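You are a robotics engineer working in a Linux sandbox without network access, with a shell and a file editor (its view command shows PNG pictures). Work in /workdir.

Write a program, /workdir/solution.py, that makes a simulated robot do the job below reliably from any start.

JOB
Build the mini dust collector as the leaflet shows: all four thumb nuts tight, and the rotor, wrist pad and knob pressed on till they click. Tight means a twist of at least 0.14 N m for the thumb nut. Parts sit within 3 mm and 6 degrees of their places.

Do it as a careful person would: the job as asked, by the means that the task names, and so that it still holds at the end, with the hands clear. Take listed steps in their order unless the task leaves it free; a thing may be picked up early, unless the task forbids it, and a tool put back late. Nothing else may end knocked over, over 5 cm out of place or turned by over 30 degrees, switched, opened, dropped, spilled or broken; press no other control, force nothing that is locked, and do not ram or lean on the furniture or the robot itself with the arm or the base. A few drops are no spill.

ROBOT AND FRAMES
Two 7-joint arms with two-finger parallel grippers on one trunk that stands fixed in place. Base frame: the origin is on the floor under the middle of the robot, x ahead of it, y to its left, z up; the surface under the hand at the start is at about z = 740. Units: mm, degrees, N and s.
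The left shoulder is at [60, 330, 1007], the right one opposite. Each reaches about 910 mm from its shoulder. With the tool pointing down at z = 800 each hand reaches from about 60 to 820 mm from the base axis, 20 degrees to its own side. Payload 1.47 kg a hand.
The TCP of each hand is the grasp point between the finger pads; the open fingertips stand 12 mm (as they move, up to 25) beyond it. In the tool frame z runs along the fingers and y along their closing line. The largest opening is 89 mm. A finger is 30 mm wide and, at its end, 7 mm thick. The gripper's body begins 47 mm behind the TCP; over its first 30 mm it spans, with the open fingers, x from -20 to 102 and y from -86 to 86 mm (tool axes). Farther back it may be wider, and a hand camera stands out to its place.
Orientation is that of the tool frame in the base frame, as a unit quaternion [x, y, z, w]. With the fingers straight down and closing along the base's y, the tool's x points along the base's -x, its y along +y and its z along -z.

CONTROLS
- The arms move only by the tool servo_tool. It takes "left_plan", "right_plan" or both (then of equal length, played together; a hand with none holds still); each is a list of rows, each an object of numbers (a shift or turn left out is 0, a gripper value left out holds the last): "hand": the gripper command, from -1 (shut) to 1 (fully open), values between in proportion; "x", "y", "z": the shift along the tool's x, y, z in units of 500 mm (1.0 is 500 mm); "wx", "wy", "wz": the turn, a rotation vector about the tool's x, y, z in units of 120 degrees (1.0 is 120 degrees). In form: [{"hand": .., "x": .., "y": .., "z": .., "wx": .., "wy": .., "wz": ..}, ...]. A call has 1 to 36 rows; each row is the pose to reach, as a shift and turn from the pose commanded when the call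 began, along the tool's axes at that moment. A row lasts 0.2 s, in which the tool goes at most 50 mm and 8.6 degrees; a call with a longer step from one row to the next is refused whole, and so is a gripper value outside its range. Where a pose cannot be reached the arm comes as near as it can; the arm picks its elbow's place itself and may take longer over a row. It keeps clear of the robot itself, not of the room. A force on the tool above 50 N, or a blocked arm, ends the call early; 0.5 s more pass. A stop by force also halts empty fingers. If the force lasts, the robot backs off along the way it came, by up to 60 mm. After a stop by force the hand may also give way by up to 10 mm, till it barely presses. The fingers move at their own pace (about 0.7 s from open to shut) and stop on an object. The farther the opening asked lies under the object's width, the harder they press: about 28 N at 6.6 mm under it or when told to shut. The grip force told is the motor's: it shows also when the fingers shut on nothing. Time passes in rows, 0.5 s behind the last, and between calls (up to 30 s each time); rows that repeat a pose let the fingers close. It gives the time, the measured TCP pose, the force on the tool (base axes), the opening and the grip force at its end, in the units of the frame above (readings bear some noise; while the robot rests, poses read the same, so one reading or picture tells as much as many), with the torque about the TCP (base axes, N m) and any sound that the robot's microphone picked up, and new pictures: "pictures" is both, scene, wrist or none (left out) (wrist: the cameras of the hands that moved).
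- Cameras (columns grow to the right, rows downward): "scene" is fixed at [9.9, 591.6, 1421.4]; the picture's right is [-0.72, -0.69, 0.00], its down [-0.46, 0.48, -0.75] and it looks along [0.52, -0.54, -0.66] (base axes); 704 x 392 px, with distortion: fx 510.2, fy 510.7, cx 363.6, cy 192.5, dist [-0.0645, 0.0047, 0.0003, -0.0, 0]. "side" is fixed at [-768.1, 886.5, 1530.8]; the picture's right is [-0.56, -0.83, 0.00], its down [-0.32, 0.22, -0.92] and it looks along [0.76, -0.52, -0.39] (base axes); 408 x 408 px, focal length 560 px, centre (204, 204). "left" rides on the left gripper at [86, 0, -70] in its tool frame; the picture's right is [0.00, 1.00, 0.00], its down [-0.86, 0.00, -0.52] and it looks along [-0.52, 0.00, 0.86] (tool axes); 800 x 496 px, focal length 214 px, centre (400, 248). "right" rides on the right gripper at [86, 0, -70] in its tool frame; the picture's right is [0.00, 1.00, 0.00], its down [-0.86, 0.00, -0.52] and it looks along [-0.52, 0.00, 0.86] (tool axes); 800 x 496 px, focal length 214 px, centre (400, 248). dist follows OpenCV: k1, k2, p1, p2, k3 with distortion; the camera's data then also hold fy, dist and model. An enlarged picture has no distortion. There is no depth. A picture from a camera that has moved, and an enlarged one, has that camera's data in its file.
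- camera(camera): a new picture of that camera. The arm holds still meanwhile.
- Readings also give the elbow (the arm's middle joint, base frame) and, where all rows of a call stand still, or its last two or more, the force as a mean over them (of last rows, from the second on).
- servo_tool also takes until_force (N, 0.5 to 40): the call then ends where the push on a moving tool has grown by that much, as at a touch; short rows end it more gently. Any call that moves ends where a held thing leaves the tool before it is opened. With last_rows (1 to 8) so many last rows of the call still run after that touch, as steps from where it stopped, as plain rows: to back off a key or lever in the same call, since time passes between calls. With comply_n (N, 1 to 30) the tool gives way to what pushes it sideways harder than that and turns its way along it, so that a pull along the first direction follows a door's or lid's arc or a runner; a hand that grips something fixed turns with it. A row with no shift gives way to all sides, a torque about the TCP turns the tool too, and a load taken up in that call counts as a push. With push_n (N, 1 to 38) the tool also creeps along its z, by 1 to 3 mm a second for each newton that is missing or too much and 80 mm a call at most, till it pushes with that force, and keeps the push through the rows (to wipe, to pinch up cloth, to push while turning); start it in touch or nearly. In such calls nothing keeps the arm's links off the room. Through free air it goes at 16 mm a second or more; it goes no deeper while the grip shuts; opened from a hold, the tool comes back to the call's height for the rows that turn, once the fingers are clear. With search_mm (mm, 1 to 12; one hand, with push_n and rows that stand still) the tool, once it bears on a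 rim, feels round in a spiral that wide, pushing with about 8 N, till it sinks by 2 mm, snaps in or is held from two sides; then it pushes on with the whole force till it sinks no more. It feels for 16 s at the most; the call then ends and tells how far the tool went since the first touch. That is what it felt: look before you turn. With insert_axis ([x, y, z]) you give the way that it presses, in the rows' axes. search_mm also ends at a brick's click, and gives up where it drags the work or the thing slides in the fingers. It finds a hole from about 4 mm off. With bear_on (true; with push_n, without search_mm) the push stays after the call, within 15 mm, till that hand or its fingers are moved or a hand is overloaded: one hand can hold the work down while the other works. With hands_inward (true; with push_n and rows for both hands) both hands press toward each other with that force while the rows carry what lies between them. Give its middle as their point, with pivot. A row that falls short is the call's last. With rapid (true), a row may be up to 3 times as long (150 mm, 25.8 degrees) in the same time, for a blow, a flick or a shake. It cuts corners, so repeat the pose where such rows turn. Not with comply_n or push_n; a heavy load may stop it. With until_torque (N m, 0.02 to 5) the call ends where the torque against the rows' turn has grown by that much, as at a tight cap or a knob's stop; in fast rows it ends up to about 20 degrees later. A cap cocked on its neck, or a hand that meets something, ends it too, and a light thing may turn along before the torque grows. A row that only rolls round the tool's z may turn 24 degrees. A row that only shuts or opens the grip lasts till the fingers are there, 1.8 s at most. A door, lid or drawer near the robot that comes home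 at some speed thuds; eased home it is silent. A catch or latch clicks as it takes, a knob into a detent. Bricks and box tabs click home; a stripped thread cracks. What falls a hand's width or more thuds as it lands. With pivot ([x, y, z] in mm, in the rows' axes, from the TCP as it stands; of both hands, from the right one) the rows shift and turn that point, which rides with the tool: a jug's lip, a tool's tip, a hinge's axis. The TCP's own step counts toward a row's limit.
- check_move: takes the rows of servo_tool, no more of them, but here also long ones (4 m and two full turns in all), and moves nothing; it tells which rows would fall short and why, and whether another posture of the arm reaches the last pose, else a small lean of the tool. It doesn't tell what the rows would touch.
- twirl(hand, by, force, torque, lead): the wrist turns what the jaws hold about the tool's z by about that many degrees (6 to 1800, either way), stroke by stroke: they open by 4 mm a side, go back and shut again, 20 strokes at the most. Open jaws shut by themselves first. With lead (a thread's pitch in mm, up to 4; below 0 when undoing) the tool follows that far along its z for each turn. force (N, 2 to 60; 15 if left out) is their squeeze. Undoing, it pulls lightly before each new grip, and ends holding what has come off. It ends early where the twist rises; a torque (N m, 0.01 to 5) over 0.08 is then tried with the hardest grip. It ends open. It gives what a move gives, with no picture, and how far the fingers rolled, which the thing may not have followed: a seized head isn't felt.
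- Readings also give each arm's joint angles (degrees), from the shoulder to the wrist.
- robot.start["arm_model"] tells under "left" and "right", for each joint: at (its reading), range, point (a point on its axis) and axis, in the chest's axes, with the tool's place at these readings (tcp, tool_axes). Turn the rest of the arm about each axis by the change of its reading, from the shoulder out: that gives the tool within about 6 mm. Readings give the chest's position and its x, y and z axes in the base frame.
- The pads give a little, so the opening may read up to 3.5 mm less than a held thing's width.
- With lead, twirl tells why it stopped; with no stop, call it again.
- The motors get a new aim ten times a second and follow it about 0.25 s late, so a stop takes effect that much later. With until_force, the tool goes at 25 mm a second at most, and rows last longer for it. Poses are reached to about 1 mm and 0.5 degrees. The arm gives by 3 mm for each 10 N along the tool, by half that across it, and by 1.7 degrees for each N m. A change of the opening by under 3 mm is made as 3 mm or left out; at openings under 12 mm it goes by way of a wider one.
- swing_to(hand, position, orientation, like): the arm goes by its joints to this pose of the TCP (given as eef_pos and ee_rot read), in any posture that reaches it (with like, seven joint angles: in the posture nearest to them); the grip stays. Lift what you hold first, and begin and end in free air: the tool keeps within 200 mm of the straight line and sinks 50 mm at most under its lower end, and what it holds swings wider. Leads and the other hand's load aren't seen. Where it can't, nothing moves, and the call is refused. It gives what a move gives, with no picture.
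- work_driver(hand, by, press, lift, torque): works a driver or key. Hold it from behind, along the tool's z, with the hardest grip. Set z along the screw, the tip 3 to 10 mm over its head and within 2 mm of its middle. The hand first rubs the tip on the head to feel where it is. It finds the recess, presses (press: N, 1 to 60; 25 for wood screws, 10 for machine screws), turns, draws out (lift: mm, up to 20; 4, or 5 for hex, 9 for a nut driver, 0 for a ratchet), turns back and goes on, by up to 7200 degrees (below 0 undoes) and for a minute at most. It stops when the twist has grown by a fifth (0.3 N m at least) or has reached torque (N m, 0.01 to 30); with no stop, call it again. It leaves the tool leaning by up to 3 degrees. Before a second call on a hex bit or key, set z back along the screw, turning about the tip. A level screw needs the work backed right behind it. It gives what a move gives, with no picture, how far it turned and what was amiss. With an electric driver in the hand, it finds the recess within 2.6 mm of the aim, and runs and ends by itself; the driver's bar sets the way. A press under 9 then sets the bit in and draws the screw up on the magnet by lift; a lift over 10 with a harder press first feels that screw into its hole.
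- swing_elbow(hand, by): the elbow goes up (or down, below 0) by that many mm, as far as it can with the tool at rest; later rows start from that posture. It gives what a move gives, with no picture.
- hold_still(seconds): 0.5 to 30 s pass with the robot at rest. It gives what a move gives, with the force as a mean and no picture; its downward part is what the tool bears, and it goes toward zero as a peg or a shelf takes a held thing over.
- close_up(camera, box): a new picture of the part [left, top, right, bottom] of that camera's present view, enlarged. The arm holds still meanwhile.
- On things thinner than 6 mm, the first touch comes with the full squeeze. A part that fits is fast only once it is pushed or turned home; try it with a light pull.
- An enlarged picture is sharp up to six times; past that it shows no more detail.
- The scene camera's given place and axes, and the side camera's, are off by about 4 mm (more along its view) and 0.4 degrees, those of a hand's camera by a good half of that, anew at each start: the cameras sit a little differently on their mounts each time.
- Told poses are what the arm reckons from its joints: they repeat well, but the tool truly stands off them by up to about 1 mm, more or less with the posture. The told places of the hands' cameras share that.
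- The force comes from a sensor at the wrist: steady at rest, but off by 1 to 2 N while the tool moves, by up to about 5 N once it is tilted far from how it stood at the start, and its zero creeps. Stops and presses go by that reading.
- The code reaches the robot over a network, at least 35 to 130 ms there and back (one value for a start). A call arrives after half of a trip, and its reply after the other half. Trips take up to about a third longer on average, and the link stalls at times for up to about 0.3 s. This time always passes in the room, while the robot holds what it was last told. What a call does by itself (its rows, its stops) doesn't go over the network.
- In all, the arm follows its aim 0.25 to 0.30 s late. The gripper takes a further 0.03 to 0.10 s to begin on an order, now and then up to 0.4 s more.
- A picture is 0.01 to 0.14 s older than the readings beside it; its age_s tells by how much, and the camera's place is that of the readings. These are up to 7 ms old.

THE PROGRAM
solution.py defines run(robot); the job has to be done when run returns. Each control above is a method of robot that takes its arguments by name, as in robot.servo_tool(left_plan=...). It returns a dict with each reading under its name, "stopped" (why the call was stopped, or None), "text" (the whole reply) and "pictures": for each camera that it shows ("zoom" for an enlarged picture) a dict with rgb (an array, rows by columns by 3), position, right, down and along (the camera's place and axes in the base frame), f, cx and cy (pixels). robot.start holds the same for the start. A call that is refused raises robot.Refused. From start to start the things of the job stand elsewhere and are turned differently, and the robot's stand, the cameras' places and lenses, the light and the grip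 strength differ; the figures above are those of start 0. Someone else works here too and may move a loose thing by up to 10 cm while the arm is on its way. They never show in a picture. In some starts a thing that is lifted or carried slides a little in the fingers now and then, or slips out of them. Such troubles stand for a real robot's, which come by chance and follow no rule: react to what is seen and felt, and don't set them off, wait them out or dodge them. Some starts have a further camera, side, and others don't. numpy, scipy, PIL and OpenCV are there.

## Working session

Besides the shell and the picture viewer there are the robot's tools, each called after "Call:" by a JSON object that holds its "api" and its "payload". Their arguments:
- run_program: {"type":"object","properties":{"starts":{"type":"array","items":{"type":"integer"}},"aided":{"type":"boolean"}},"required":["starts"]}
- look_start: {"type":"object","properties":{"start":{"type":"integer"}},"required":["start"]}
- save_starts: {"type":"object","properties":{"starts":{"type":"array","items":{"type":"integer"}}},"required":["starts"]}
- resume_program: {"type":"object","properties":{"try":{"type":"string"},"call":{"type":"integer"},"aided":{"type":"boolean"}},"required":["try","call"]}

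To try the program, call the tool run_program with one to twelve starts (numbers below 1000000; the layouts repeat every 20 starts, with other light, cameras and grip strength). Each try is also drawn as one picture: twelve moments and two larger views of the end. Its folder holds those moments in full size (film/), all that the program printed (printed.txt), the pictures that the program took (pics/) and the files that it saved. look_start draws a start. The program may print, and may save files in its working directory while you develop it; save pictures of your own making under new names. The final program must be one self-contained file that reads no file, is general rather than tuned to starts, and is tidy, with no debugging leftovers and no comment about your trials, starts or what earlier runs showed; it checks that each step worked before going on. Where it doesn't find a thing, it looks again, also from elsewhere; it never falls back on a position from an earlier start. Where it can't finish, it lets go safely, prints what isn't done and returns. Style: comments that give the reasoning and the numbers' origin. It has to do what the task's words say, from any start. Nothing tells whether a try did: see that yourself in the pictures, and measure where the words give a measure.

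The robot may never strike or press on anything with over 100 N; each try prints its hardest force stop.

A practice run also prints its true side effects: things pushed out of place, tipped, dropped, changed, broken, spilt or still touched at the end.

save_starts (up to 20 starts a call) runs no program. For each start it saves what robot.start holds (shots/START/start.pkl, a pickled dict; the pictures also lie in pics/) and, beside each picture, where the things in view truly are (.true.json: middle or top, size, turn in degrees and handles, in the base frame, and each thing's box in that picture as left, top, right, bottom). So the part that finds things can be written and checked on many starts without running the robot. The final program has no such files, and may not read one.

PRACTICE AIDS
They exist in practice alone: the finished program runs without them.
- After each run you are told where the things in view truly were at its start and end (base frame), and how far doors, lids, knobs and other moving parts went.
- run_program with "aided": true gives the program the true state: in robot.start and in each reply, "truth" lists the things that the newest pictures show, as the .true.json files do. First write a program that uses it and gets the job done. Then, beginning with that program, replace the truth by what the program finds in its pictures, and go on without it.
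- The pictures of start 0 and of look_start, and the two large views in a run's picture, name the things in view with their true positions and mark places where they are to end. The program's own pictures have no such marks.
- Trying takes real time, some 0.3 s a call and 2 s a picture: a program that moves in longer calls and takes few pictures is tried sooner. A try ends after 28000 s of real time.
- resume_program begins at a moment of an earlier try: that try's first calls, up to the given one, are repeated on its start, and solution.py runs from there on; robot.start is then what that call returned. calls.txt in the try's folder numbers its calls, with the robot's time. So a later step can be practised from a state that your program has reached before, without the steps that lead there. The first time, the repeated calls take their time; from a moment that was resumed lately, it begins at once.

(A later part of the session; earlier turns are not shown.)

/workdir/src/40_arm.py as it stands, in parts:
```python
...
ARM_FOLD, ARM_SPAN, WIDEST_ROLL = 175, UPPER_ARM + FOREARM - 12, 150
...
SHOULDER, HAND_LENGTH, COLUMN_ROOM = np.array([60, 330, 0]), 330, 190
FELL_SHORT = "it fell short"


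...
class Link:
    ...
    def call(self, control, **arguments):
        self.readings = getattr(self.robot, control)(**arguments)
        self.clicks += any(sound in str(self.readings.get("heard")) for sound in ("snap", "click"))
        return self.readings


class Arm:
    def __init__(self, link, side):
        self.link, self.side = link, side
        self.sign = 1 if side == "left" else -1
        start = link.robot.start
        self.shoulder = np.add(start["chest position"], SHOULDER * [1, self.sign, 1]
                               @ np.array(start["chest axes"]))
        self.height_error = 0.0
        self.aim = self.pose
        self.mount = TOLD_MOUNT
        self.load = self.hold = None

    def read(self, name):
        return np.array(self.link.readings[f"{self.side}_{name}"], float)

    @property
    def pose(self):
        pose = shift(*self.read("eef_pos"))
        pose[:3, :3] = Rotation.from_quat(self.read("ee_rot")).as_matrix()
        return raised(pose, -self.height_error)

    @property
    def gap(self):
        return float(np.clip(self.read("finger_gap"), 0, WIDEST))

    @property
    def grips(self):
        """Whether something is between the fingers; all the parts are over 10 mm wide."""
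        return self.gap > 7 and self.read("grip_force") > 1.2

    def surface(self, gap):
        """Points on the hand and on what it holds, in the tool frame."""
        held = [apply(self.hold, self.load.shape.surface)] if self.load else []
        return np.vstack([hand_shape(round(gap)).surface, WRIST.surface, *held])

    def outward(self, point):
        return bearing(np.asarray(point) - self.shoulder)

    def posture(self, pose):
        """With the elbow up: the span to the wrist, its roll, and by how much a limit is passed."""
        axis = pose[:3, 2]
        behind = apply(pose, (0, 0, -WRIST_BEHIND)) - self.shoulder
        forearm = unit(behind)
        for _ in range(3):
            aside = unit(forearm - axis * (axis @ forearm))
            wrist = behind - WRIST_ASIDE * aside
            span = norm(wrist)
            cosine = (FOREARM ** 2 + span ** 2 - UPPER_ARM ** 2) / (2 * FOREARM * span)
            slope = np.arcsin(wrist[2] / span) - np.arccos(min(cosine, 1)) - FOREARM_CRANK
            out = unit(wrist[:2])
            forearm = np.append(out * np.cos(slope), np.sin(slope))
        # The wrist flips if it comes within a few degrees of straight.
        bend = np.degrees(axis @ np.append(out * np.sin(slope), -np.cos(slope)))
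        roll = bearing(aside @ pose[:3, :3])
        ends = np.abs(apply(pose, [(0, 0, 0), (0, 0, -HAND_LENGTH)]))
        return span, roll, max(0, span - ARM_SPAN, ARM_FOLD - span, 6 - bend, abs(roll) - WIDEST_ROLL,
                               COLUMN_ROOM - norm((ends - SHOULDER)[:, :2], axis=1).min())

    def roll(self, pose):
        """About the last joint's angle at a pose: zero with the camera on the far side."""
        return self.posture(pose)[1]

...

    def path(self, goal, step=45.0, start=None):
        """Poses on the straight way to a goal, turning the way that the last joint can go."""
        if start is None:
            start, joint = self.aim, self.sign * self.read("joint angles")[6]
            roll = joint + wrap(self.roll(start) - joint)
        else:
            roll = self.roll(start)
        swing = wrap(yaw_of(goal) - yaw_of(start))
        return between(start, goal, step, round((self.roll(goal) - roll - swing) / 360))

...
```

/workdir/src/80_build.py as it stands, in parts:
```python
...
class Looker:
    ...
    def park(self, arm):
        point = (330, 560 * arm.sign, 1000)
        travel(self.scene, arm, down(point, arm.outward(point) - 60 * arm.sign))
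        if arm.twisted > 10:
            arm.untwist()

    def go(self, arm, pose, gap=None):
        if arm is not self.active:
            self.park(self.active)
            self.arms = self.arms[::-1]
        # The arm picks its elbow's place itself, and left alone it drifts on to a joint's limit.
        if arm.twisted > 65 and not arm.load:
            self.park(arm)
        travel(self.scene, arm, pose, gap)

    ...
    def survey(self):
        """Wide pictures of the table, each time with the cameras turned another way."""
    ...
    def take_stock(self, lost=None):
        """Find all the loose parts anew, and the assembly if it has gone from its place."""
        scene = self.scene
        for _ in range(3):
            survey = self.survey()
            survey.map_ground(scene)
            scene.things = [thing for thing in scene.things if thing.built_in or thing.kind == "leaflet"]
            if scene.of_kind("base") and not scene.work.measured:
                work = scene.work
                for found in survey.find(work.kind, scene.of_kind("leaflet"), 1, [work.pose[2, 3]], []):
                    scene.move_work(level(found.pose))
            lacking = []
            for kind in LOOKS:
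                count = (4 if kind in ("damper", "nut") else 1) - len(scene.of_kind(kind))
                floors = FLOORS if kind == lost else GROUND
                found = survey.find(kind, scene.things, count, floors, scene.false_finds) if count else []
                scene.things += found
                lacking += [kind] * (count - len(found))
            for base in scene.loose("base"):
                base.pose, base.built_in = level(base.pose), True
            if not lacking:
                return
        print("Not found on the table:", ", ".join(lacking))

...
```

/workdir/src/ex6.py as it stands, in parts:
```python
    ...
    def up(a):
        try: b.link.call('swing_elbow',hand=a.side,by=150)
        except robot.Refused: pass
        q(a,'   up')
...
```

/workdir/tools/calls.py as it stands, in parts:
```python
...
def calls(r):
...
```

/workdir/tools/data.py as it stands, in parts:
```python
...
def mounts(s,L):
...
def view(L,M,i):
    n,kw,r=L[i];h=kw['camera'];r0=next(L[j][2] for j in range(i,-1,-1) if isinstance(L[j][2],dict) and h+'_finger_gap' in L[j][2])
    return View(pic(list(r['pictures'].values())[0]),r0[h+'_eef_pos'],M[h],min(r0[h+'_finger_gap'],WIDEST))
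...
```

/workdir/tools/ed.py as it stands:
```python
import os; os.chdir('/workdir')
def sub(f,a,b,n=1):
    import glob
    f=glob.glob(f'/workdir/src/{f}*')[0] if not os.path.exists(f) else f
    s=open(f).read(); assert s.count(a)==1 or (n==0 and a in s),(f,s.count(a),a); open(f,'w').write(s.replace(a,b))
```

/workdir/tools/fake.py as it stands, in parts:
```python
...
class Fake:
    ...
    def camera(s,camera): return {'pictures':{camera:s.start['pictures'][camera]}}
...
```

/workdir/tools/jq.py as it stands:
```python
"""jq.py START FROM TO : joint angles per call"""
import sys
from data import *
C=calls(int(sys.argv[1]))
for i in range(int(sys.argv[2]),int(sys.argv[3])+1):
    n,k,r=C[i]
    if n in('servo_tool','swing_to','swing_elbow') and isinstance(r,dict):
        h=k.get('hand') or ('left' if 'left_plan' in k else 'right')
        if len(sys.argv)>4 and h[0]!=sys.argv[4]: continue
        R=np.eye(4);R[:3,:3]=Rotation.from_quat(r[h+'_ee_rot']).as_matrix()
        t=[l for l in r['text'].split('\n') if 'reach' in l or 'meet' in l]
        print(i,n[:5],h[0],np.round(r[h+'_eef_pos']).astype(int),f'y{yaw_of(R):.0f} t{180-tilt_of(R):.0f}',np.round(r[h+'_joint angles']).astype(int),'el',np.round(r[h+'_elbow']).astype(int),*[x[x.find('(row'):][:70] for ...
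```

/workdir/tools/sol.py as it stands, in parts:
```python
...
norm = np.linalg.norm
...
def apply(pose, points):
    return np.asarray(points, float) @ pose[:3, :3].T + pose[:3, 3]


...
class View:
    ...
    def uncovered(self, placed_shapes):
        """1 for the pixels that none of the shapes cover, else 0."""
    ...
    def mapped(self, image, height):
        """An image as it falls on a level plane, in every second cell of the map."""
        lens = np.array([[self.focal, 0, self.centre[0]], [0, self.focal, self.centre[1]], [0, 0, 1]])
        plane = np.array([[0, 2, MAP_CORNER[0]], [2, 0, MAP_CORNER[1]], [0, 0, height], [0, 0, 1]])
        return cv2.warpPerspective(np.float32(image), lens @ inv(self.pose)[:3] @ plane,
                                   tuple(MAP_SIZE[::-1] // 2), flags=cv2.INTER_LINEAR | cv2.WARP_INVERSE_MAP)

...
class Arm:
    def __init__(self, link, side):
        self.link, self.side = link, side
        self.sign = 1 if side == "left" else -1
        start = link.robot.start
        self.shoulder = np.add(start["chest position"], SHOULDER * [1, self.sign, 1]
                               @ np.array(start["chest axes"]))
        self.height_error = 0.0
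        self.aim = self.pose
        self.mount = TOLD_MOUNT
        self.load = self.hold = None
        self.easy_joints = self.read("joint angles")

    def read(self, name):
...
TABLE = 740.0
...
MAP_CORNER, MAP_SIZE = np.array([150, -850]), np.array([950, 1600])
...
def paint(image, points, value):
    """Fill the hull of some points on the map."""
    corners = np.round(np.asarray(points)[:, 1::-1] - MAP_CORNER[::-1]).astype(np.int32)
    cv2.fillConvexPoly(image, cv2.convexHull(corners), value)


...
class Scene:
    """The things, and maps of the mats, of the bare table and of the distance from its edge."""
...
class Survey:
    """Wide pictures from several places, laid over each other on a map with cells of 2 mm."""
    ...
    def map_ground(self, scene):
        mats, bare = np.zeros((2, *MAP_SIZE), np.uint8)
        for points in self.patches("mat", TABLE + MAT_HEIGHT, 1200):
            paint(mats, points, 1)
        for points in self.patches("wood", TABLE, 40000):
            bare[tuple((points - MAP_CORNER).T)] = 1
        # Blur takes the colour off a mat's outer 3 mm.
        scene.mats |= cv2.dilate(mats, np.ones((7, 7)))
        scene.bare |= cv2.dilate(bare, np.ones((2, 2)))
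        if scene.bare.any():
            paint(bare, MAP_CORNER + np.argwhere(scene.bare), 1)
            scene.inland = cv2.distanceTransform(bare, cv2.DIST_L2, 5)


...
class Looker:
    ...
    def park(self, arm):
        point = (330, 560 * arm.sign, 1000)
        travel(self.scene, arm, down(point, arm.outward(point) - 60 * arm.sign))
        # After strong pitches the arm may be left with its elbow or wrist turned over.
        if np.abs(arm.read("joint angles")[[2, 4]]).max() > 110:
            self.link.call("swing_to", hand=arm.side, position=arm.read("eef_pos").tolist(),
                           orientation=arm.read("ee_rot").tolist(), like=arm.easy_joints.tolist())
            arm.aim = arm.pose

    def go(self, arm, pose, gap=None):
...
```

```bash
cd /workdir; PYTHONPATH=$PYTHONPATH:tools python - <<'E'
from ed import *
sub('40','''        self.easy_joints = self.read("joint angles")
''','')
sub('40','''    def path(self, goal, step=45.0, start=None):''','''    @property
    def twisted(self):
        """How far the upper arm or the forearm is rolled out of the posture with the elbow up."""
        return np.abs(self.read("joint angles")[[2, 4]] / [1, 1.7]).max()

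    def untwist(self):
        """Bring the elbow up again. The hand may swing out meanwhile, so it must be in free air."""
        like = (-self.sign * self.outward(self.pose[:3, 3]), -20, 0, 130, 0, 70, self.sign * self.roll(self.pose))
        self.link.call("swing_to", hand=self.side, position=self.read("eef_pos").tolist(),
                       orientation=self.read("ee_rot").tolist(), like=[float(angle) for angle in like])
        self.aim = self.pose

    def path(self, goal, step=45.0, start=None):''')
sub('80','''        # After strong pitches the arm may be left with its elbow or wrist turned over.
        if np.abs(arm.read("joint angles")[[2, 4]]).max() > 110:
            self.link.call("swing_to", hand=arm.side, position=arm.read("eef_pos").tolist(),
                           orientation=arm.read("ee_rot").tolist(), like=arm.easy_joints.tolist())
            arm.aim = arm.pose
''','''        if arm.twisted > 10:
            arm.untwist()
''')
sub('80','''            self.arms = self.arms[::-1]
''','''            self.arms = self.arms[::-1]
        # The arm picks its elbow's place itself, and left alone it drifts on to a joint's limit.
        if arm.twisted > 65 and not arm.load:
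            self.park(arm)
''')
E
for s in 238 239; do echo "== $s"; grep -n -E '^(!!|DROP|TRUE|SKIP|PAIR|Not found)' runs/017_start$s/log.txt | cut -c1-110 | sed 's/!! TROUBLE //' ; done | awk '{k=$0; sub(/^[0-9]+:/,"",k); if(k==p){c++} else {if(c)print "   x"c+1; c=0; print} p=k}'; cat tools/ln.sh; cat tools/calls.py
```

```text
== 238
105:DROP damper 15 17 [525.  65. 812.]
106:set_in dropped for practice
134:TRUE damper [526.0, 57.0, 756.0] y-128.0 t90 [746.0, 767.0] [430.0, 268.0, 747.0] y174.0 t90 [737.0, 758.0
179:DROP damper 5 21 [475. 337. 780.]
180:set_in dropped for practice
209:TRUE damper [526.0, 57.0, 756.0] y-128.0 t90 [746.0, 767.0] [430.0, 268.0, 747.0] y174.0 t90 [737.0, 758.0
285:fit it is not down in its place
   x3
534:SKIP damper 1
913:DROP nut 11 20 [573. 162. 777.]
914:set_in dropped for practice
942:TRUE nut [546.0, 160.0, 754.0] y-51.0 t180 [746.0, 762.0] [535.0, 48.0, 791.0] y39.0 t0 [783.0, 799.0] [54
1222:DROP nut 28 32 [617.  20. 820.]
1223:set_in dropped for practice
1250:TRUE nut [585.0, -25.0, 760.0] y34.0 t86 [747.0, 773.0] [537.0, 50.0, 792.0] y39.0 t0 [783.0, 800.0] [620
1274:fit there is no way to pick it up
   x3
1346:SKIP thumb nut 4
1377:DROP rotor 26 31 [603.  89. 826.]
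1378:set_in dropped for practice
1404:TRUE rotor [590.0, 88.0, 774.0] y162.0 t37 [735.0, 813.0]
1413:scan the right arm was stopped: stopped in row 8 (right hand): the arm was blocked; the comman
1445:scan no rotor is where one was seen
1459:take_stock the right arm was stopped: stopped in row 13 (right hand): the arm was blocked (for
1491:scan no rotor is where one was seen
1492:SKIP rotor
1520:DROP cover 23 25 [556.  35. 856.]
1521:set_in dropped for practice
1593:Not found on the table: damper
1595:TRUE cover [567.0, 74.0, 804.0] y-87.0 t16 [746.0, 862.0]
1607:scan no cover is where one was seen
1679:Not found on the table: damper
1688:scan no cover is where one was seen
1759:Not found on the table: damper
1769:scan no cover is where one was seen
1770:SKIP cover
== 239
121:DROP damper 11 24 [416.  96. 776.]
122:set_in dropped for practice
150:TRUE damper [359.0, 256.0, 747.0] y-178.0 t90 [737.0, 758.0] [320.0, 180.0, 747.0] y-86.0 t90 [737.0, 758.
187:take_hold the damper is no longer where it was
403:take_hold the fingers did not close on the damper
   x3
505:SKIP damper 3
518:take_hold the fingers did not close on the damper
   x3
622:SKIP damper 4
634:scan_work the left arm was stopped: it fell short
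686:DROP frame 8 15 [530. -11. 816.]
687:set_in dropped for practice
716:TRUE frame [535.0, 5.0, 756.0] y-91.0 t0 [746.0, 766.0]
745:set_in the left arm was stopped: stopped in row 5 (left hand): the held thing left the tool; th
965:DROP nut 17 24 [528.  -9. 777.]
966:set_in dropped for practice
993:TRUE nut [517.0, -42.0, 752.0] y-5.0 t157 [740.0, 764.0] [445.0, -82.0, 792.0] y-117.0 t0 [784.0, 800.0] [
1152:DROP nut 10 38 [408.  35. 793.]
1153:set_in dropped for practice
1181:TRUE nut [517.0, -42.0, 752.0] y-5.0 t157 [740.0, 764.0] [444.0, -83.0, 792.0] y-117.0 t0 [784.0, 800.0] 
1215:take_hold the fingers touched something beside the nut
1560:tighten it did not get tight
   x3
1832:SKIP thumb nut 4
1865:DROP rotor 29 31 [ 484. -108.  826.]
1866:set_in dropped for practice
1892:TRUE rotor [482.0, -109.0, 801.0] y138.0 t25 [766.0, 837.0]
1897:PAIR rotor 1300
1945:DROP rotor 24 26 [ 485. -108.  826.]
1946:set_in dropped for practice
1972:TRUE rotor [482.0, -112.0, 801.0] y-12.0 t25 [770.0, 832.0]
1977:PAIR rotor 1352
1982:scan the right arm was stopped: it fell short
2125:set_in the right arm was stopped: stopped in row 7 (right hand): the held thing left the tool;
2223:DROP filter 30 32 [ 477. -151.  838.]
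2224:set_in dropped for practice
2248:TRUE filter [476.0, -153.0, 820.0] y83.0 t10 [804.0, 837.0]
2253:PAIR filter 1521
2306:DROP filter 32 35 [ 492. -172.  838.]
2307:set_in dropped for practice
2333:TRUE filter [493.0, -171.0, 826.0] y82.0 t0 [820.0, 833.0]
2338:PAIR filter 1580
2486:DROP knob 8 32 [432.  98. 777.]
2487:set_in dropped for practice
2509:TRUE knob [429.0, 99.0, 753.0] y-83.0 t27 [740.0, 766.0]
2514:PAIR knob 1687
2542:DROP knob 26 28 [ 380. -147.  849.]
2543:set_in dropped for practice
2565:TRUE knob [378.0, -146.0, 828.0] y-46.0 t0 [820.0, 836.0]
2570:PAIR knob 1723
2687:DROP pad 16 25 [361.  36. 798.]
2688:set_in dropped for practice
2710:TRUE pad [361.0, 32.0, 754.0] y-99.0 t0 [746.0, 763.0]
2740:DROP pad 14 16 [388. -81. 856.]
2741:set_in dropped for practice
2762:TRUE pad [390.0, -90.0, 833.0] y-106.0 t22 [820.0, 847.0]
2767:PAIR pad 1849
#!/bin/bash
# ln.sh START FROMLINE TOLINE [width] : compact log between line numbers, without travel and survey calls
d=$(ls -d /workdir/runs/*_start$1 | tail -1)
sed -n $2,$3p $d/log.txt | grep -v "close_up\|camera \| g89 \| n3 p \|^>> meas\|fit base\|fit cover\|>> scan_work\|>> free_h" | sed -E 's/ T \[[^]]*\]//; s/until_force=/uf/; s/, /,/g; s/ +/ /g; s/\((left|right) hand\): //; s/ [0-9.]+s ([lr]) / \1 /' | cut -c1-${4:-160}
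import pickle,glob,cv2,numpy as np,os,re
def folder(r):
    r=str(r); g=[r] if os.path.isdir(r) else sorted(glob.glob(f'/workdir/runs/*_start{r}')) if '_' not in r else glob.glob(f'/workdir/runs/*{r.split("_")[0]}_start{r.split("_")[1]}'); return g[-1]
def calls(r):
    d=folder(r);f=open(d+'/calls.pkl','rb');L=[]
    try:
        while 1: L.append(pickle.load(f))
    except (EOFError,pickle.UnpicklingError): pass
    fs=sorted(glob.glob(d+'/pics/*.png'),key=lambda p:int(os.path.basename(p).split('_')[0]))
    q={}
    for p in fs: q.setdefault(os.path.basename(p)[:-4].split('_')[1],[]).append(p)
    for n,kw,r in L:
        if isinstance(r,dict):
            for c,p in r['pictures'].items(): p['file']=q[c].pop(0) if q.get(c) else None
    return L
def pic(p):
    p=dict(p);p['rgb']=cv2.imread(p['file'])[...,::-1].copy()
    if int(p['rgb'].sum(dtype=np.int64))!=p['sum']: print('picture differs',p['file'])
    return p
```

```bash
cd /workdir; rm -rf runs/018_start224 runs/016_*; grep -h -o -E 'row [0-9]+: [a-z0-9 ]+' runs/017_*/log.txt | sed 's/row [0-9]*: //' | sort | uniq -c; grep -n -B1 'fell short' runs/017_*/log.txt | grep '#' | sed -E 's/F \[.*(\(row|STOP)/ /' | cut -c10-170 | grep -v 'joint 1 at'
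```

```text
    106 joint 1 at its end 
start224/log.txt-679-#406 824.4s l n4 p [540.3, 20.3, 968.0] y160.0 t0.3 q46 F [0.4, -0.4, 0.5] T [0.07, 0.05, 0.01] gap 88.9 0.0
start224/log.txt-789-#466 932.5s l n1 p [504.7, -78.9, 968.5] y160.3 t0.3 q54 F [0.3, -0.8, 0.2] T [0.12, 0.04, 0.01] gap 88.9 0.0
start224/log.txt-895-#530 1054.0s l n4 p [541.2, 20.6, 968.2] y160.3 t0.1 q46 F [0.2, -0.7, 0.2] T [0.13, 0.03, 0.01] gap 88.9 0.1
start224/log.txt-1684-#1006 2014.5s l n4 p [540.3, 21.0, 989.2] y160.3 t0.3 q47 F [0.2, -1.1, 0.0] T [0.17, 0.02, 0.03] gap 88.9 0.0
start224/log.txt-1720-#1030 2062.1s l n4 p [540.0, 20.9, 990.4] y160.1 t0.3 q47 F [0.4, -1.2, 0.1] T [0.19, 0.07, 0.02] gap 88.9 0.0
start224/log.txt-1756-#1054 2110.8s l n4 p [540.3, 19.7, 990.0] y160.0 t0.3 q46 F [0.4, -0.9, 0.2] T [0.16, 0.06, 0.03] gap 88.9 0.2
start224/log.txt-1806-#1085 2162.3s l n4 p [539.9, 20.8, 989.4] y160.1 t0.1 q47 F [0.5, -1.0, -0.3] T [0.17, 0.07, 0.02] gap 88.9 0.1
start224/log.txt-1841-#1108 2202.4s l n4 p [539.8, 20.6, 989.1] y159.7 t0.2 q46 F [0.0, -1.1, 0.1] T [0.18, -0.01, 0.02] gap 88.9 0.0
start225/log.txt-1366-#948 1875.7s r n1 p [533.4, 84.2, 799.7] y158.6 t15.1 q105 F [0.2, -0.3, 0.5] T [0.07, 0.04, 0.0] gap 21.1 28.2
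start226/log.txt-1180-#758 1497.2s r n8 p [580.9, 12.8, 854.2] y100.0 t0.0 q148 F [0.7, 0.0, 0.0] T [-0.03, 0.1, -0.01] gap 34.0 0.1
start229/log.txt-583-#340 703.3s r n4 p [528.4, -35.8, 888.4] y139.8 t0.5 q111 F [0.1, 0.0, 0.5] T [0.02, 0.0, -0.02] gap 88.8 0.0
start229/log.txt-616-#359 750.4s r n4 p [527.4, -36.7, 891.9] y139.8 t0.3 q112 F [-0.4, -0.3, 0.1] T [0.05, -0.06, 0.01] gap 88.8 0.1
start230/log.txt-261-#160 342.4s l n7 p [688.3, 80.2, 847.8] y-140.2 t0.4 q88 F [-0.2, 0.7, 0.0] T [-0.09, -0.03, -0.01] gap 88.9 0.1
start231/log.txt-449-#263 498.1s l n6 p [592.1, 37.3, 966.6] y140.0 t0.4 q20 F [-0.4, 0.2, 0.2] T [-0.03, -0.05, 0.0] gap 88.5 0.0
start231/log.txt-864-#555 1060.4s l n5 p [562.0, 61.8, 967.9] y160.0 t0.4 q43 F [-0.6, 0.4, -0.1] T [-0.07, -0.09, 0.01] gap 88.8 0.2
start231/log.txt-920-#589 1139.7s l n1 p [512.0, -76.7, 968.0] y160.2 t0.3 q53 F [-0.3, 0.2, -0.7] T [-0.05, -0.04, 0.01] gap 88.8 0.1
start231/log.txt-967-#619 1208.0s l n5 p [561.1, 62.4, 967.8] y160.0 t0.1 q42 F [-0.5, 0.2, -0.3] T [-0.04, -0.07, 0.0] gap 88.8 0.0
start231/log.txt-1014-#649 1274.8s l n5 p [562.3, 61.4, 968.3] y159.9 t0.3 q42 F [-0.5, 0.4, -0.5] T [-0.08, -0.06, 0.0] gap 88.8 0.0
start231/log.txt-1484-#930 1805.3s r n6 p [497.2, -115.4, 991.2] y159.9 t0.3 q87 F [-0.1, 0.5, -0.2] T [-0.04, -0.03, 0.0] gap 88.5 0.0 stops so far: 1, the hard
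start231/log.txt-1519-#953 1850.9s r n6 p [497.4, -114.3, 990.9] y160.0 t0.2 q87 F [0.0, 0.5, -0.1] T [-0.03, -0.01, -0.02] gap 88.5 0.1 stops so far: 1, the har
start231/log.txt-1557-#979 1910.2s r n6 p [498.3, -114.7, 990.6] y160.1 t0.5 q87 F [-0.1, 0.4, -0.4] T [-0.02, -0.03, -0.01] gap 88.5 0.0 stops so far: 1, the ha
start231/log.txt-1574-#989 1929.6s l n5 p [561.7, 61.7, 990.6] y159.7 t0.2 q42 F [-0.2, 0.8, -0.9] T [-0.12, -0.03, 0.01] gap 88.5 0.1 stops so far: 1, the harde
start231/log.txt-1608-#1011 1971.8s l n5 p [563.6, 61.9, 990.2] y160.1 t0.1 q42 F [-0.5, 0.6, -1.0] T [-0.08, -0.08, 0.01] gap 88.5 0.1 stops so far: 1, the hard
start231/log.txt-1643-#1034 2013.8s l n5 p [562.0, 63.0, 989.8] y160.0 t0.2 q42 F [-0.1, 0.6, -0.8] T [-0.07, -0.03, 0.02] gap 88.5 0.1 stops so far: 1, the hard
start231/log.txt-1658-#1042 2024.9s l n5 p [561.9, 62.8, 990.1] y160.0 t0.3 q42 F [-0.3, 0.6, -0.9] T [-0.08, -0.04, 0.02] gap 88.5 0.1 stops so far: 1, the hard
start231/log.txt-1696-#1067 2080.2s l n5 p [562.4, 62.7, 989.3] y159.9 t0.4 q40 F [-0.5, 0.6, -1.2] T [-0.09, -0.09, 0.02] gap 88.5 0.0 stops so far: 1, the hard
start231/log.txt-1731-#1089 2120.8s l n5 p [561.6, 63.4, 989.4] y160.1 t0.3 q41 F [-0.3, 1.0, -1.0] T [-0.14, -0.05, 0.03] gap 88.5 0.1 stops so far: 1, the hard
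start232/log.txt-852-#514 989.3s l n1 p [509.2, -76.2, 968.4] y160.0 t0.3 q53 F [-0.2, -0.4, -0.2] T [0.04, -0.04, 0.0] gap 88.4 0.0
start232/log.txt-953-#572 1111.7s l n1 p [511.4, -75.5, 968.3] y160.3 t0.2 q53 F [-0.9, -0.3, -0.4] T [0.03, -0.14, 0.0] gap 88.4 0.1
start232/log.txt-1505-#901 1771.7s l n4 p [575.3, 8.5, 990.1] y140.0 t0.2 q20 F [-1.2, -0.2, -0.5] T [0.02, -0.15, 0.0] gap 88.4 0.1
start232/log.txt-1541-#923 1814.8s l n4 p [576.6, 8.0, 990.2] y139.9 t0.1 q20 F [-1.0, -0.9, -0.4] T [0.12, -0.13, 0.0] gap 88.4 0.1
start232/log.txt-1578-#946 1858.8s l n4 p [576.0, 7.5, 990.2] y140.0 t0.2 q21 F [-1.2, -0.4, -0.5] T [0.05, -0.15, 0.01] gap 88.4 0.1
start232/log.txt-1593-#954 1869.3s l n4 p [575.5, 8.2, 989.8] y140.1 t0.3 q21 F [-1.2, -0.3, -0.2] T [0.04, -0.15, 0.0] gap 88.4 0.0
start232/log.txt-1631-#979 1923.7s l n4 p [575.4, 7.2, 989.6] y139.8 t0.2 q20 F [-1.1, -0.5, -0.4] T [0.05, -0.13, 0.01] gap 88.4 0.0
start239/log.txt-1981-#1354 2632.7s r n17 p [397.7, -115.9, 948.8] y101.4 t3.7 q134 F [-0.1, 0.1, -0.6] T [0.03, 0.0, 0.02] gap 88.4 0.0
```

```bash
cd /workdir; export PYTHONPATH=$PYTHONPATH:tools; sed -n 1018,1023p runs/017_start231/log.txt | cut -c1-420; sed -n '1412p;1458p' runs/017_start238/log.txt | cut -c1-420; n=$(sed -n 1022p runs/017_start231/log.txt | cut -d' ' -f1 | tr -d '#'); python tools/jq.py 231 $((n-4)) $n;  n=$(sed -n 1412p runs/017_start238/log.txt | cut -d' ' -f1 | tr -d '#'); python tools/jq.py 238 $((n-4)) $n;n=$(sed -n 1458p runs/017_start238/log.txt | cut -d' ' -f1 | tr -d '#'); python tools/jq.py 238 $((n-4)) $n
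```

```text
>> fit rotor   cpu150
>> scan rotor cpu150
#650 1280.3s l n20 p [392.6, 425.2, 992.7] y-68.1 t0.1 q139 F [-0.4, 0.2, -0.3] T [-0.03, -0.06, 0.0] gap 88.8 0.0
#651 1282.5s l n8 p [329.8, 559.9, 1000.0] y-19.5 t0.2 q163 F [-0.3, 0.0, -0.5] T [-0.01, -0.04, 0.01] gap 88.8 0.0
#652 1284.6s r n8 g89 p [420.4, -660.0, 897.1] y21.0 t1.5 q150 F [0.6, 1.7, 0.1] T [-0.19, 0.04, 0.03] gap 88.8 0.2 STOP row 8 (right hand): the force on the tool passed its limit at 75 N (the readings are from after the stop) stops so far: 1, the hardest at 75 N
!! TROUBLE scan the right arm was stopped: stopped in row 8 (right hand): the force on the tool passed its limit at 75 N (the readings are from after the stop); the commanded pose is now the measured one
#887 1758.3s r n12 p [375.0, -452.0, 982.1] y52.9 t0.3 q153 F [0.2, -0.1, 0.6] T [0.01, 0.0, 0.02] gap 88.8 0.2 STOP row 8 (right hand): the arm was blocked the right forearm leant on something, up to 48 N hardest press of base, trunk or arm so far: 34 N stops so far: 2
#914 1814.5s r n20 g89 p [395.6, -546.0, 1013.9] y98.9 t0.7 q89 F [0.0, 0.1, 0.3] T [-0.02, -0.01, 0.02] gap 88.8 0.0 STOP row 13 (right hand): the arm was blocked (forearm on something outside) the right forearm leant on something, up to 38 N hardest press of base, trunk or arm so far: 36 N stops so far: 3
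648 servo l [512 -75 968] y160 t0 [175 -60 -93  76 -61  94  52] el [ 319  299 1150] (row 5: joint 1 at its end (1 is at the shoulder); short by 21.0 mm an
649 servo l [562  61 968] y160 t0 [153 -60 -87  88 -60  93  42] el [ 309  399 1154]
650 servo l [393 425 993] y-68 t0 [ 64 -60 -56 133 -46  91 139] el [  -5  565 1178]
651 servo l [ 330  560 1000] y-19 t0 [ 42 -60 -56 130 -46  93 163] el [ -88  524 1177]
652 servo r [ 420 -660  897] y21 t2 [ 64 -42 -94 117 -48  68 150] el [  20 -533 1221]
884 servo r [566  61 880] y-160 t0 [175 -74 -91  73 -75  93  49] el [ 346 -301 1085] (row 3: joint 1 at its end (1 is at the shoulder); short by 37.0 mm an
885 servo r [581  22 882] y-160 t0 [169 -74 -90  77 -74  93  46] el [ 346 -330 1089]
886 servo r [ 422 -347  962] y86 t0 [ 86 -70 -61 133 -56  95 140] el [  87 -598 1133]
887 servo r [ 375 -452  982] y53 t0 [ 62 -66 -56 135 -50  95 153] el [ -22 -577 1152]
910 servo l [ 519  -10 1030] y90 t0 [-94 -64  77  77  66 107 -88] el [ 128   76 1147]
912 servo l [ 406  328 1013] y-121 t0 [-100  -82   51  127   58  115    2] el [ 148   55 1080]
913 servo l [ 330  561 1002] y-20 t0 [-141  -83   53  127   60  114   63] el [ 310  183 1073]
914 servo r [ 396 -546 1014] y99 t1 [ 57 -55 -62 121 -47  92  89] el [ -25 -545 1194]
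```

```bash
cd /workdir; ls runs/017_start231/pics | head -5; ls runs/017_start238/pics | head -5; python - <<'E'
import cv2,glob,numpy as np
R=[]
for s in (231,238):
    d=f'runs/017_start{s}/pics/'
    fs=sorted(glob.glob(d+'*_scene.png'))[:1]+sorted(glob.glob(d+'*_right.png'))[1:2]
    R.append(np.hstack([cv2.resize(cv2.imread(f),(700,410)) for f in fs]))
cv2.imwrite('pics/a.png',np.vstack(R))
E
```

```text
000_left.json
000_left.png
000_right.json
000_right.png
000_scene.json
000_left.json
000_left.png
000_right.json
000_right.png
000_scene.json
```

View /workdir/pics/a.png

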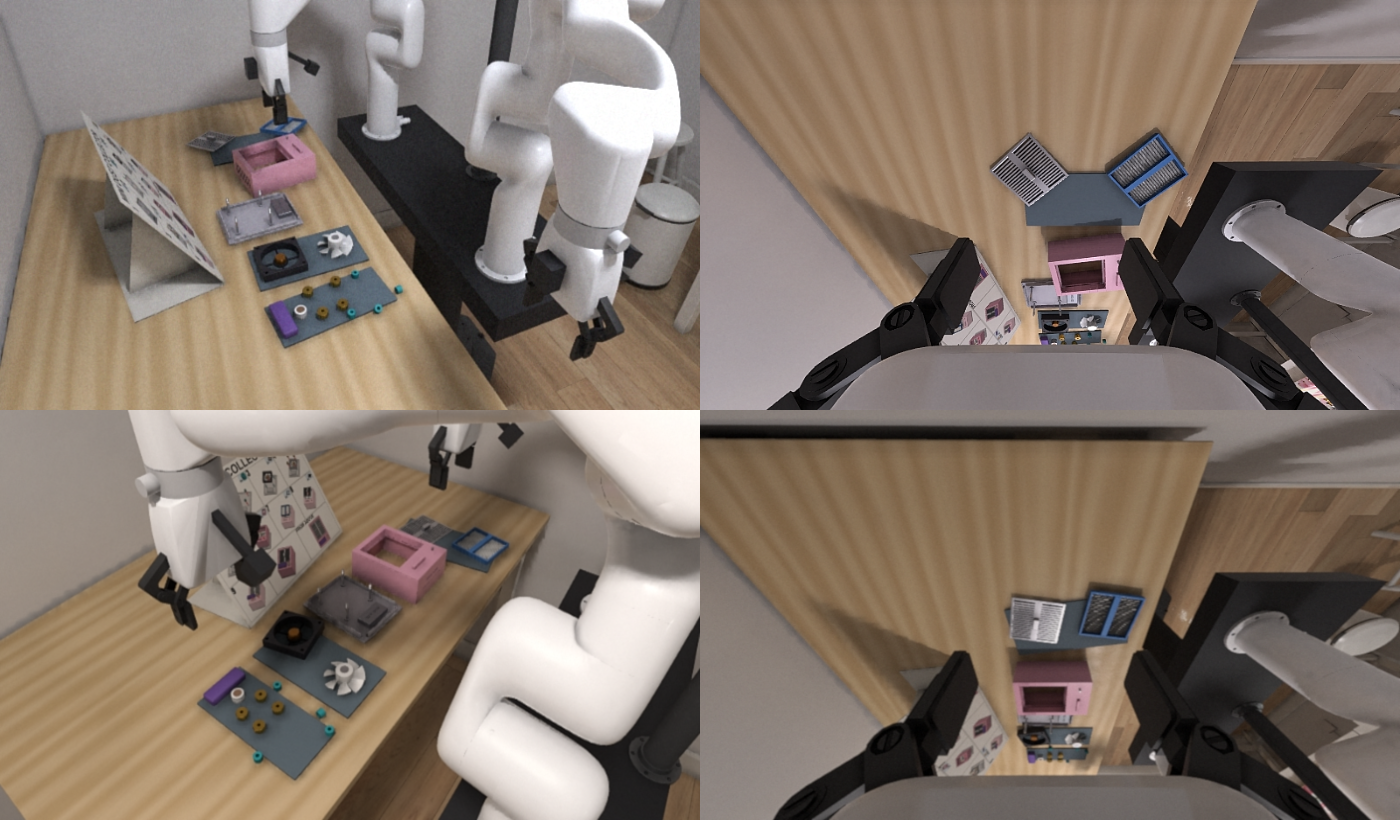

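```bash
cd /workdir; export PYTHONPATH=$PYTHONPATH:tools; grep -n 'find rotor' runs/017_start231/log.txt | tail -12 | tr '\n' ' '; echo;  grep -h 'find rotor' runs/017_start232/log.txt | sort | uniq -c | sort -n | head -4; ls runs | tr '\n' ' '; cat > tools/tw.py <<'E'
from data import *
done={}
ims=[]
for d in sorted(glob.glob('/workdir/runs/01[0147]_start*')):
    s=int(d.split('start')[1])
    if s%20 in done or not os.path.exists(d+'/calls.pkl'): continue
    L=calls(d);M=mounts(d,L);S=[view(L,M,i) for i,c in enumerate(L) if c[0]=='camera' and c[1]['camera']!='scene'][:6]
    if len(S)<6: continue
    sc=Scene();su=Survey(S);su.map_ground(sc);p=np.argwhere(sc.inland>0)+MAP_CORNER
    done[s%20]=(s,p.min(0),p.max(0))
    tot=w=0
    for v in S:
        k=v.mapped(v.uncovered(v.blockers[:1]),TABLE)*v.nearness**3;tot=tot+k[...,None]*v.mapped(v.rgb,TABLE);w=w+k
    im=np.uint8(tot/(w[...,None]+1e-6))[...,::-1].copy();cs,_=cv2.findContours(np.uint8(sc.inland[::2,::2]>0),0,2);cv2.drawContours(im,cs,-1,(0,0,255),2)
    im=cv2.resize(im[::-1,::-1],None,fx=.45,fy=.45,interpolation=cv2.INTER_AREA);cv2.putText(im,str(s),(5,15),0,.5,(0,255,255));ims.append((s%20,im))
for k in sorted(done): print(k,*done[k])
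ims=[i for _,i in sorted(ims,key=lambda e:e[0])]
while len(ims)%4: ims.append(ims[0]*0)
cv2.imwrite('pics/a.png',np.vstack([np.hstack(ims[i:i+4]) for i in range(0,len(ims),4)]))
E
python tools/tw.py
```

```text
38:   find rotor [392. 142. 759.] 330:   find rotor [392. 142. 759.] 472:   find rotor [392. 142. 759.] 791:   find rotor [392. 142. 759.] 840:   find rotor [ 442. -746.  760.] 888:   find rotor [392. 142. 760.] 943:   find rotor [392. 141. 760.] 990:   find rotor [ 428. -768.  754.] 1047:   find rotor [392. 142. 760.] 1121:   find rotor [550. -25. 784.] 
      1    find rotor [ 172. -682.  754.]
      1    find rotor [ 173. -683.  760.]
      1    find rotor [ 215. -708.  754.]
      1    find rotor [ 331. -646.  760.]
002_start1 003_start0 004_start0 005_start0 006_start1 006_start11 006_start14 006_start15 006_start19 006_start3 006_start4 006_start7 007_start21 007_start41 007_start61 008_start35 008_start55 009_start100 009_start102 009_start103 009_start105 009_start107 009_start108 009_start109 009_start112 009_start113 009_start114 009_start116 009_start117 010_start123 010_start137 011_start121 011_start122 011_start124 011_start126 011_start127 011_start128 011_start129 011_start131 011_start132 011_start133 011_start134 011_start139 012_start200 012_start215 013_start200 013_start215 014_start201 014_start202 014_start203 014_start207 014_start208 014_start211 014_start213 014_start214 014_start217 014_start219 015_x208 017_start224 017_start225 017_start226 017_start229 017_start230 017_start231 017_start232 017_start236 017_start238 017_start239 1 121 [ 252 -678] [1077  597]
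2 122 [ 408 -720] [1099  555]
3 123 [ 356 -826] [1075  557]
4 124 [ 306 -716] [1099  595]
5 225 [ 308 -714] [1099  599]
6 126 [ 408 -710] [1099  555]
7 127 [ 304 -724] [1099  595]
8 128 [ 360 -712] [1099  591]
9 129 [ 360 -714] [1099  591]
10 230 [ 408 -716] [1099  557]
11 131 [ 252 -716] [1075  595]
12 132 [ 358 -718] [1099  597]
13 133 [ 408 -678] [1099  591]
14 134 [ 308 -716] [1099  599]
16 236 [ 408 -714] [1099  557]
17 137 [ 452 -726] [1099  649]
18 238 [ 310 -678] [1099  599]
19 139 [ 254 -712] [1075  551]
```

View /workdir/pics/a.png

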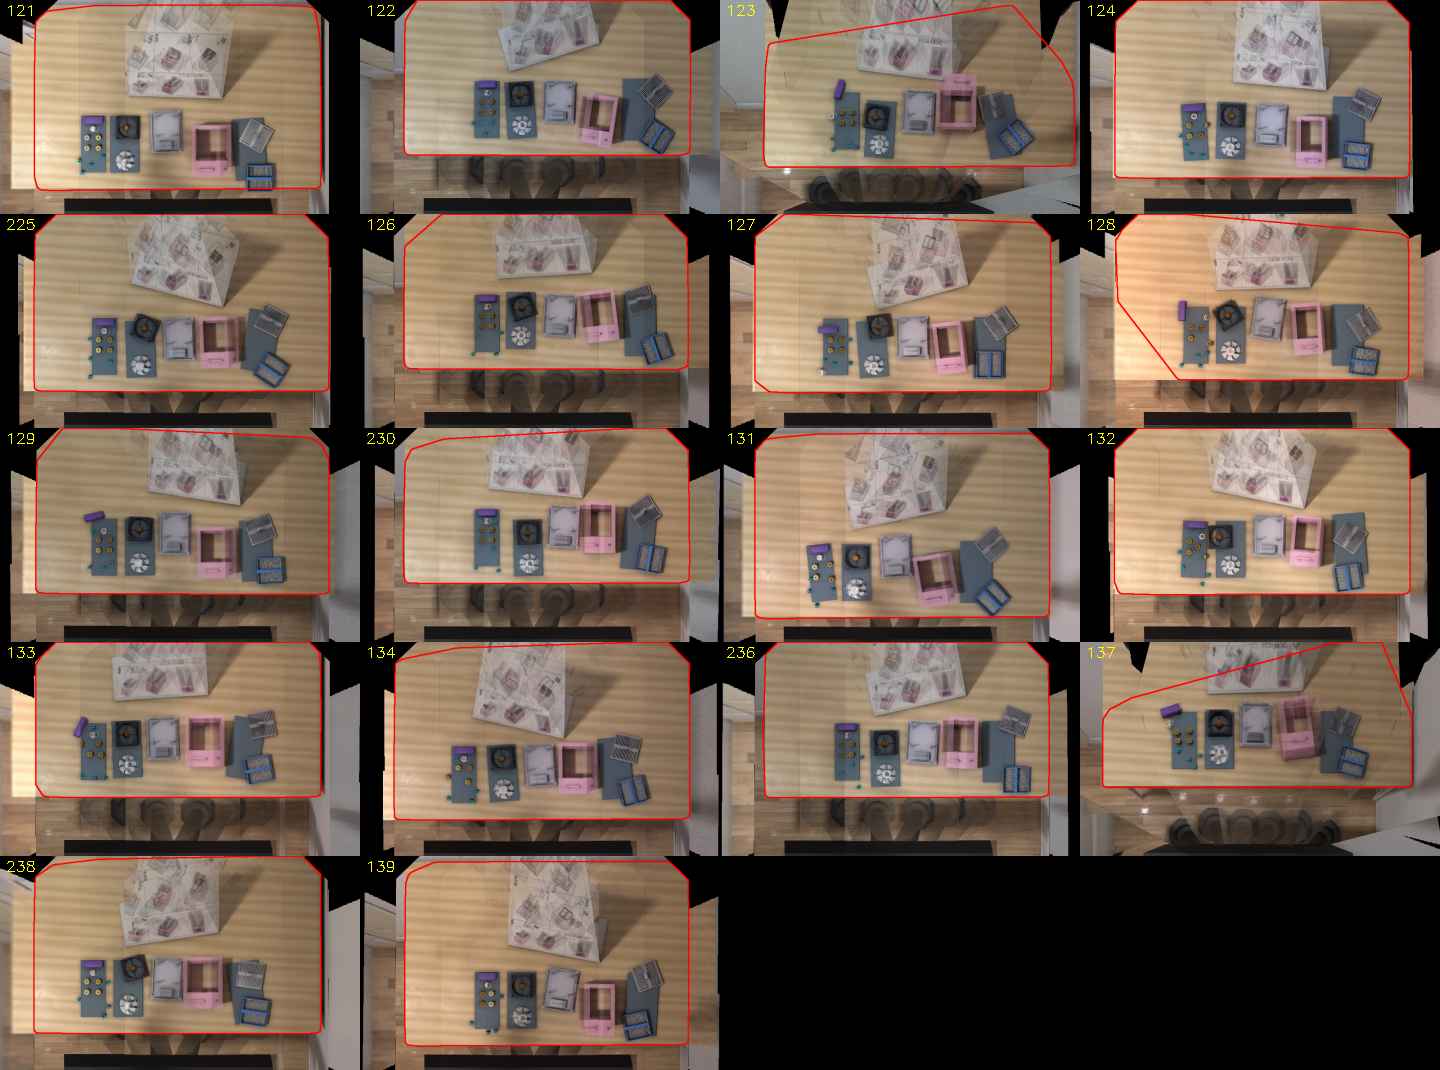

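```bash
cd /workdir; export PYTHONPATH=$PYTHONPATH:tools; python - <<'E'
from ed import *
sub('40','''FELL_SHORT = "it fell short"
''','''# A wall may stand right behind the table's end. Till that end is seen, hands keep within this.
SIDE_ROOM = 680
FELL_SHORT = "it fell short"
''')
sub('40','''        self.height_error = 0.0
''','''        self.height_error, self.side_room = 0.0, SIDE_ROOM
''')
sub('40','''        ends = np.abs(apply(pose, [(0, 0, 0), (0, 0, -HAND_LENGTH)]))
        return span, roll, max(0, span - ARM_SPAN, ARM_FOLD - span, 6 - bend, abs(roll) - WIDEST_ROLL,
                               COLUMN_ROOM - norm((ends - SHOULDER)[:, :2], axis=1).min())
''','''        # The fingers, the wrist and the camera.
        ends = np.abs(apply(pose, [(0, 0, 0), (0, 0, -HAND_LENGTH), (60, 0, -90)]))
        return span, roll, max(0, span - ARM_SPAN, ARM_FOLD - span, 6 - bend, abs(roll) - WIDEST_ROLL,
                               COLUMN_ROOM - norm((ends - SHOULDER)[:2, :2], axis=1).min(),
                               ends[:, 1].max() + 70 - self.side_room)
''')
sub('80','(330, 560 * arm.sign, 1000)','(330, 530 * arm.sign, 1000)')
sub('80','arm.twisted > 65','arm.twisted > 40')
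sub('80','''            survey.map_ground(scene)
''','''            survey.map_ground(scene)
            for arm in self.arms:
                seen = (MAP_CORNER[1] + np.flatnonzero(scene.inland.any(0))) * arm.sign
                arm.side_room = (seen + 10).max(initial=SIDE_ROOM)
''')
sub('55','''            paint(bare, MAP_CORNER + np.argwhere(scene.bare), 1)
''','''            paint(bare, MAP_CORNER + cv2.boxPoints(cv2.minAreaRect(np.argwhere(scene.bare))), 1)
''')
E
sed -n 40,80p tools/data.py; python - <<'E'
from data import *
L=calls(231)
for i in (505,506,507,508,509,510,511,512,513,514,515):
    n,k,r=L[i]; print(i,n,k if n=='camera' else '',len(r.get('truth') or []))
print([t for t in L[0][2]['truth'] if 'nut' in t['name']][0])
E
```

```text
    uv=v.project(np.array(c,float));h=r*v.scale(c);k=size/2/h;im=overlay(v,things,k=k)
    return cv2.getRectSubPix(im,(size,size),tuple(float(x) for x in (uv+.5)*k-.5))
def tile(ims,cols,out='/workdir/pics/a.png'):
    ims=list(ims)
    while len(ims)%cols: ims.append(ims[0]*0)
    cv2.imwrite(out,np.vstack([np.hstack(ims[i:i+cols]) for i in range(0,len(ims),cols)]))
def saved_scene(s):
    th,m,b=pickle.load(open(f'/workdir/pics/scene{s}.pkl','rb'));sc=Scene();sc.things=[Thing(*t) for t in th];sc.mats,sc.bare=(np.unpackbits(x).reshape(MAP_SIZE) for x in(m,b));t=sc.bare*0;paint(t,MAP_CORNER+np.argwhere(sc.bare),1);sc.inland=cv2.distanceTransform(t,cv2.DIST_L2,5);return sc
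505 servo_tool  16
506 camera {'camera': 'right'} 16
507 servo_tool  16
508 camera {'camera': 'right'} 16
509 camera {'camera': 'scene'} 16
510 servo_tool  16
511 servo_tool  16
512 close_up  16
513 servo_tool  16
514 close_up  16
515 servo_tool  16
{'name': 'thumb nut', 'centre': [441.0, 320.0, 754.0], 'size': [22.0, 22.0, 16.0], 'yaw': -84.0, 'tilt': 0, 'foot_top_z': [746.0, 762.0]}
```

```bash
cd /workdir; sh tools/ln.sh 224 1456 1471; sh tools/ln.sh 224 1490 1519;  sh tools/ln.sh 224 1541 1565; sh tools/ln.sh 232 1406 1418; sh tools/ln.sh 232 1438 1456
```

```text
 find grille [528. -68. 823.]
 find nut [500. 214. 754.] [498. 262. 754.] [542. 188. 754.] [542. 266. 754.]
 find knob [580. 244. 754.]
TRUE grille [568.0,-219.0,748.0] y121.0 t0 [740.0,756.0]
>> fit grille cpu294
>> scan grille cpu294
#866 l n20 p [407.1,329.2,1013.4] y-121.4 t0.3 q100 F [0.3,-1.0,0.3] gap 88.9 0.0
#867 l n14 p [329.8,560.8,1001.6] y-19.6 t0.2 q159 F [0.5,-1.0,0.3] gap 88.9 0.0
 locate grille [528.22 -69.91 804.13] y88.7 t0.0 moved 11.4 s0.52 R[-0. -0. 88.7]
!! TROUBLE fit there is no way to pick it up
grille: there is no way to pick it up
 find knob [580. 244. 754.]
>> fit grille cpu303
>> scan grille cpu303
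#885 l n16 p [329.0,559.9,1001.2] y-19.5 t0.2 q159 F [0.4,-0.8,0.3] gap 88.9 0.0
 locate grille [ 567.66 -219.56 738.76] y121.3 t0.0 moved 0.9 s0.84 R[ 0. 0. 121.3]
>> take_hold grille right cost0.4 p0 o0 open26 [ 567.66 -219.56 768.28] y-148.7 t180.0 cpu305
#894 r n16 g26 p [568.2,-219.7,853.8] y-148.7 t0.3 q-30 F [-0.5,0.6,0.4] gap 25.8 0.0
#895 r n14 uf4 p [568.0,-220.3,785.2] y-148.7 t0.2 q-35 F [-0.7,0.5,0.4] gap 25.8 0.1
 fit grille [ 567.61 -219.48 738.92] y121.4 t0.1 d [-0.04 0.07 0.16] [0.1 0. 0.1] s0.88 n346 R[ 0.1 -0. 121.4]
#900 r n7 uf3 p [567.9,-219.1,769.7] y-148.4 t0.3 q-37 F [-0.9,0.5,0.3] gap 25.8 0.0
#901 r n5 g0 p [567.8,-219.1,769.7] y-148.4 t0.3 q-37 F [-0.9,0.6,0.2] gap 12.2 27.8
>> set_in right grille cpu305
#902 r n2 p [566.8,-219.7,815.2] y-148.4 t0.3 q-33 F [-0.7,0.6,-0.5] gap 12.2 27.7
#903 r n4 g42 p [558.2,-181.2,862.2] y-157.2 t0.1 q-17 F [-1.0,0.8,0.5] gap 42.2 0.0
DROP grille 4 13 [ 568. -219. 839.]
 find nut [500. 214. 751.] [496. 262. 754.] [542. 188. 751.] [540. 266. 754.]
 find knob [580. 244. 751.]
TRUE grille [567.0,-227.0,748.0] y117.0 t0 [740.0,756.0]
>> fit grille cpu314
>> scan grille cpu314
#920 l n16 p [331.5,561.0,1001.4] y-19.7 t0.2 q156 F [0.4,-1.0,0.3] gap 88.9 0.1
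 locate grille [527.11 -69.56 814.36] y86.8 t0.0 moved 0.8 s0.51 R[ 0. -0. 86.8]
>> take_hold grille right cost0.4 p0 o0 open26 [527.11 -69.56 843.88] y176.8 t180.0 cpu316
#927 r n12 g26 p [528.0,-69.5,871.5] y176.9 t0.3 q26 F [-0.8,0.3,0.5] gap 25.5 0.1
#928 r n2 uf4 p [526.9,-70.0,860.5] y176.8 t0.2 q26 F [-0.7,0.7,0.4] gap 25.5 0.1
 fit grille [529.94 -67.97 814.23] y86.7 t0.4 d [-0.19 0.54 -0.13] [ 0.3 -0.2 -0.1] s0.46 n313 R[ 0.1 -0.4 86.7]
#932 r n7 uf3 p [529.6,-67.5,845.5] y176.8 t0.5 q24 F [-0.6,0.8,0.2] gap 25.5 0.1
#933 r n5 g0 p [529.7,-68.0,844.6] y176.8 t0.5 q24 F [-0.9,0.6,0.5] gap 0.0 22.7
!! TROUBLE take_hold the fingers did not close on the grille
grille: the fingers did not close on the grille
 find nut [590. 258. 754.] [568. 228. 754.] [568. 56. 754.]
 find knob [612. 210. 754.]
TRUE grille [657.0,-253.0,748.0] y61.0 t0 [740.0,756.0]
>> fit grille cpu257
>> scan grille cpu257
#843 l n16 p [329.9,560.0,1001.4] y-19.5 t0.2 q159 F [-0.3,-1.0,-0.5] gap 88.4 0.1
 locate grille [534.32 -62.76 800.53] y86.6 t0.0 moved 5.3 s0.72 R[-0. -0. 86.6]
!! TROUBLE fit there is no way to pick it up
 find nut [568. 228. 754.] [590. 258. 754.] [568. 56. 754.]
 find knob [612. 210. 754.]
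>> fit grille cpu267
>> scan grille cpu267
#861 l n16 p [329.9,560.4,1002.2] y-19.5 t0.3 q156 F [-0.8,-0.8,-0.1] gap 88.4 0.1
 locate grille [536.5 -64.01 814.98] y89.6 t0.0 moved 2.9 s0.55 R[ 0. -0. 89.6]
>> take_hold grille right cost0.4 p0 o0 open26 [536.5 -64.01 844.5 ] y179.6 t180.0 cpu269
#866 r n12 g26 p [536.4,-64.1,869.9] y179.7 t0.1 q36 F [-0.8,0.4,1.0] gap 26.4 0.1
#867 r n2 uf4 p [536.8,-63.9,860.6] y179.7 t0.0 q36 F [-1.0,0.5,1.3] gap 26.4 0.0
 fit grille [537.36 -61.59 814.79] y89.6 t0.3 d [-0.16 0.37 -0.18] [ 0.3 -0.1 -0. ] s0.51 n284 R[ 0.2 -0.4 89.6]
#870 r n7 uf3 p [537.8,-62.0,844.9] y179.7 t0.5 q37 F [-1.2,0.3,1.1] gap 26.4 0.1
#871 r n5 g0 p [537.8,-62.0,845.0] y179.7 t0.5 q37 F [-1.2,0.4,1.1] gap 0.0 20.2
!! TROUBLE take_hold the fingers did not close on the grille
```

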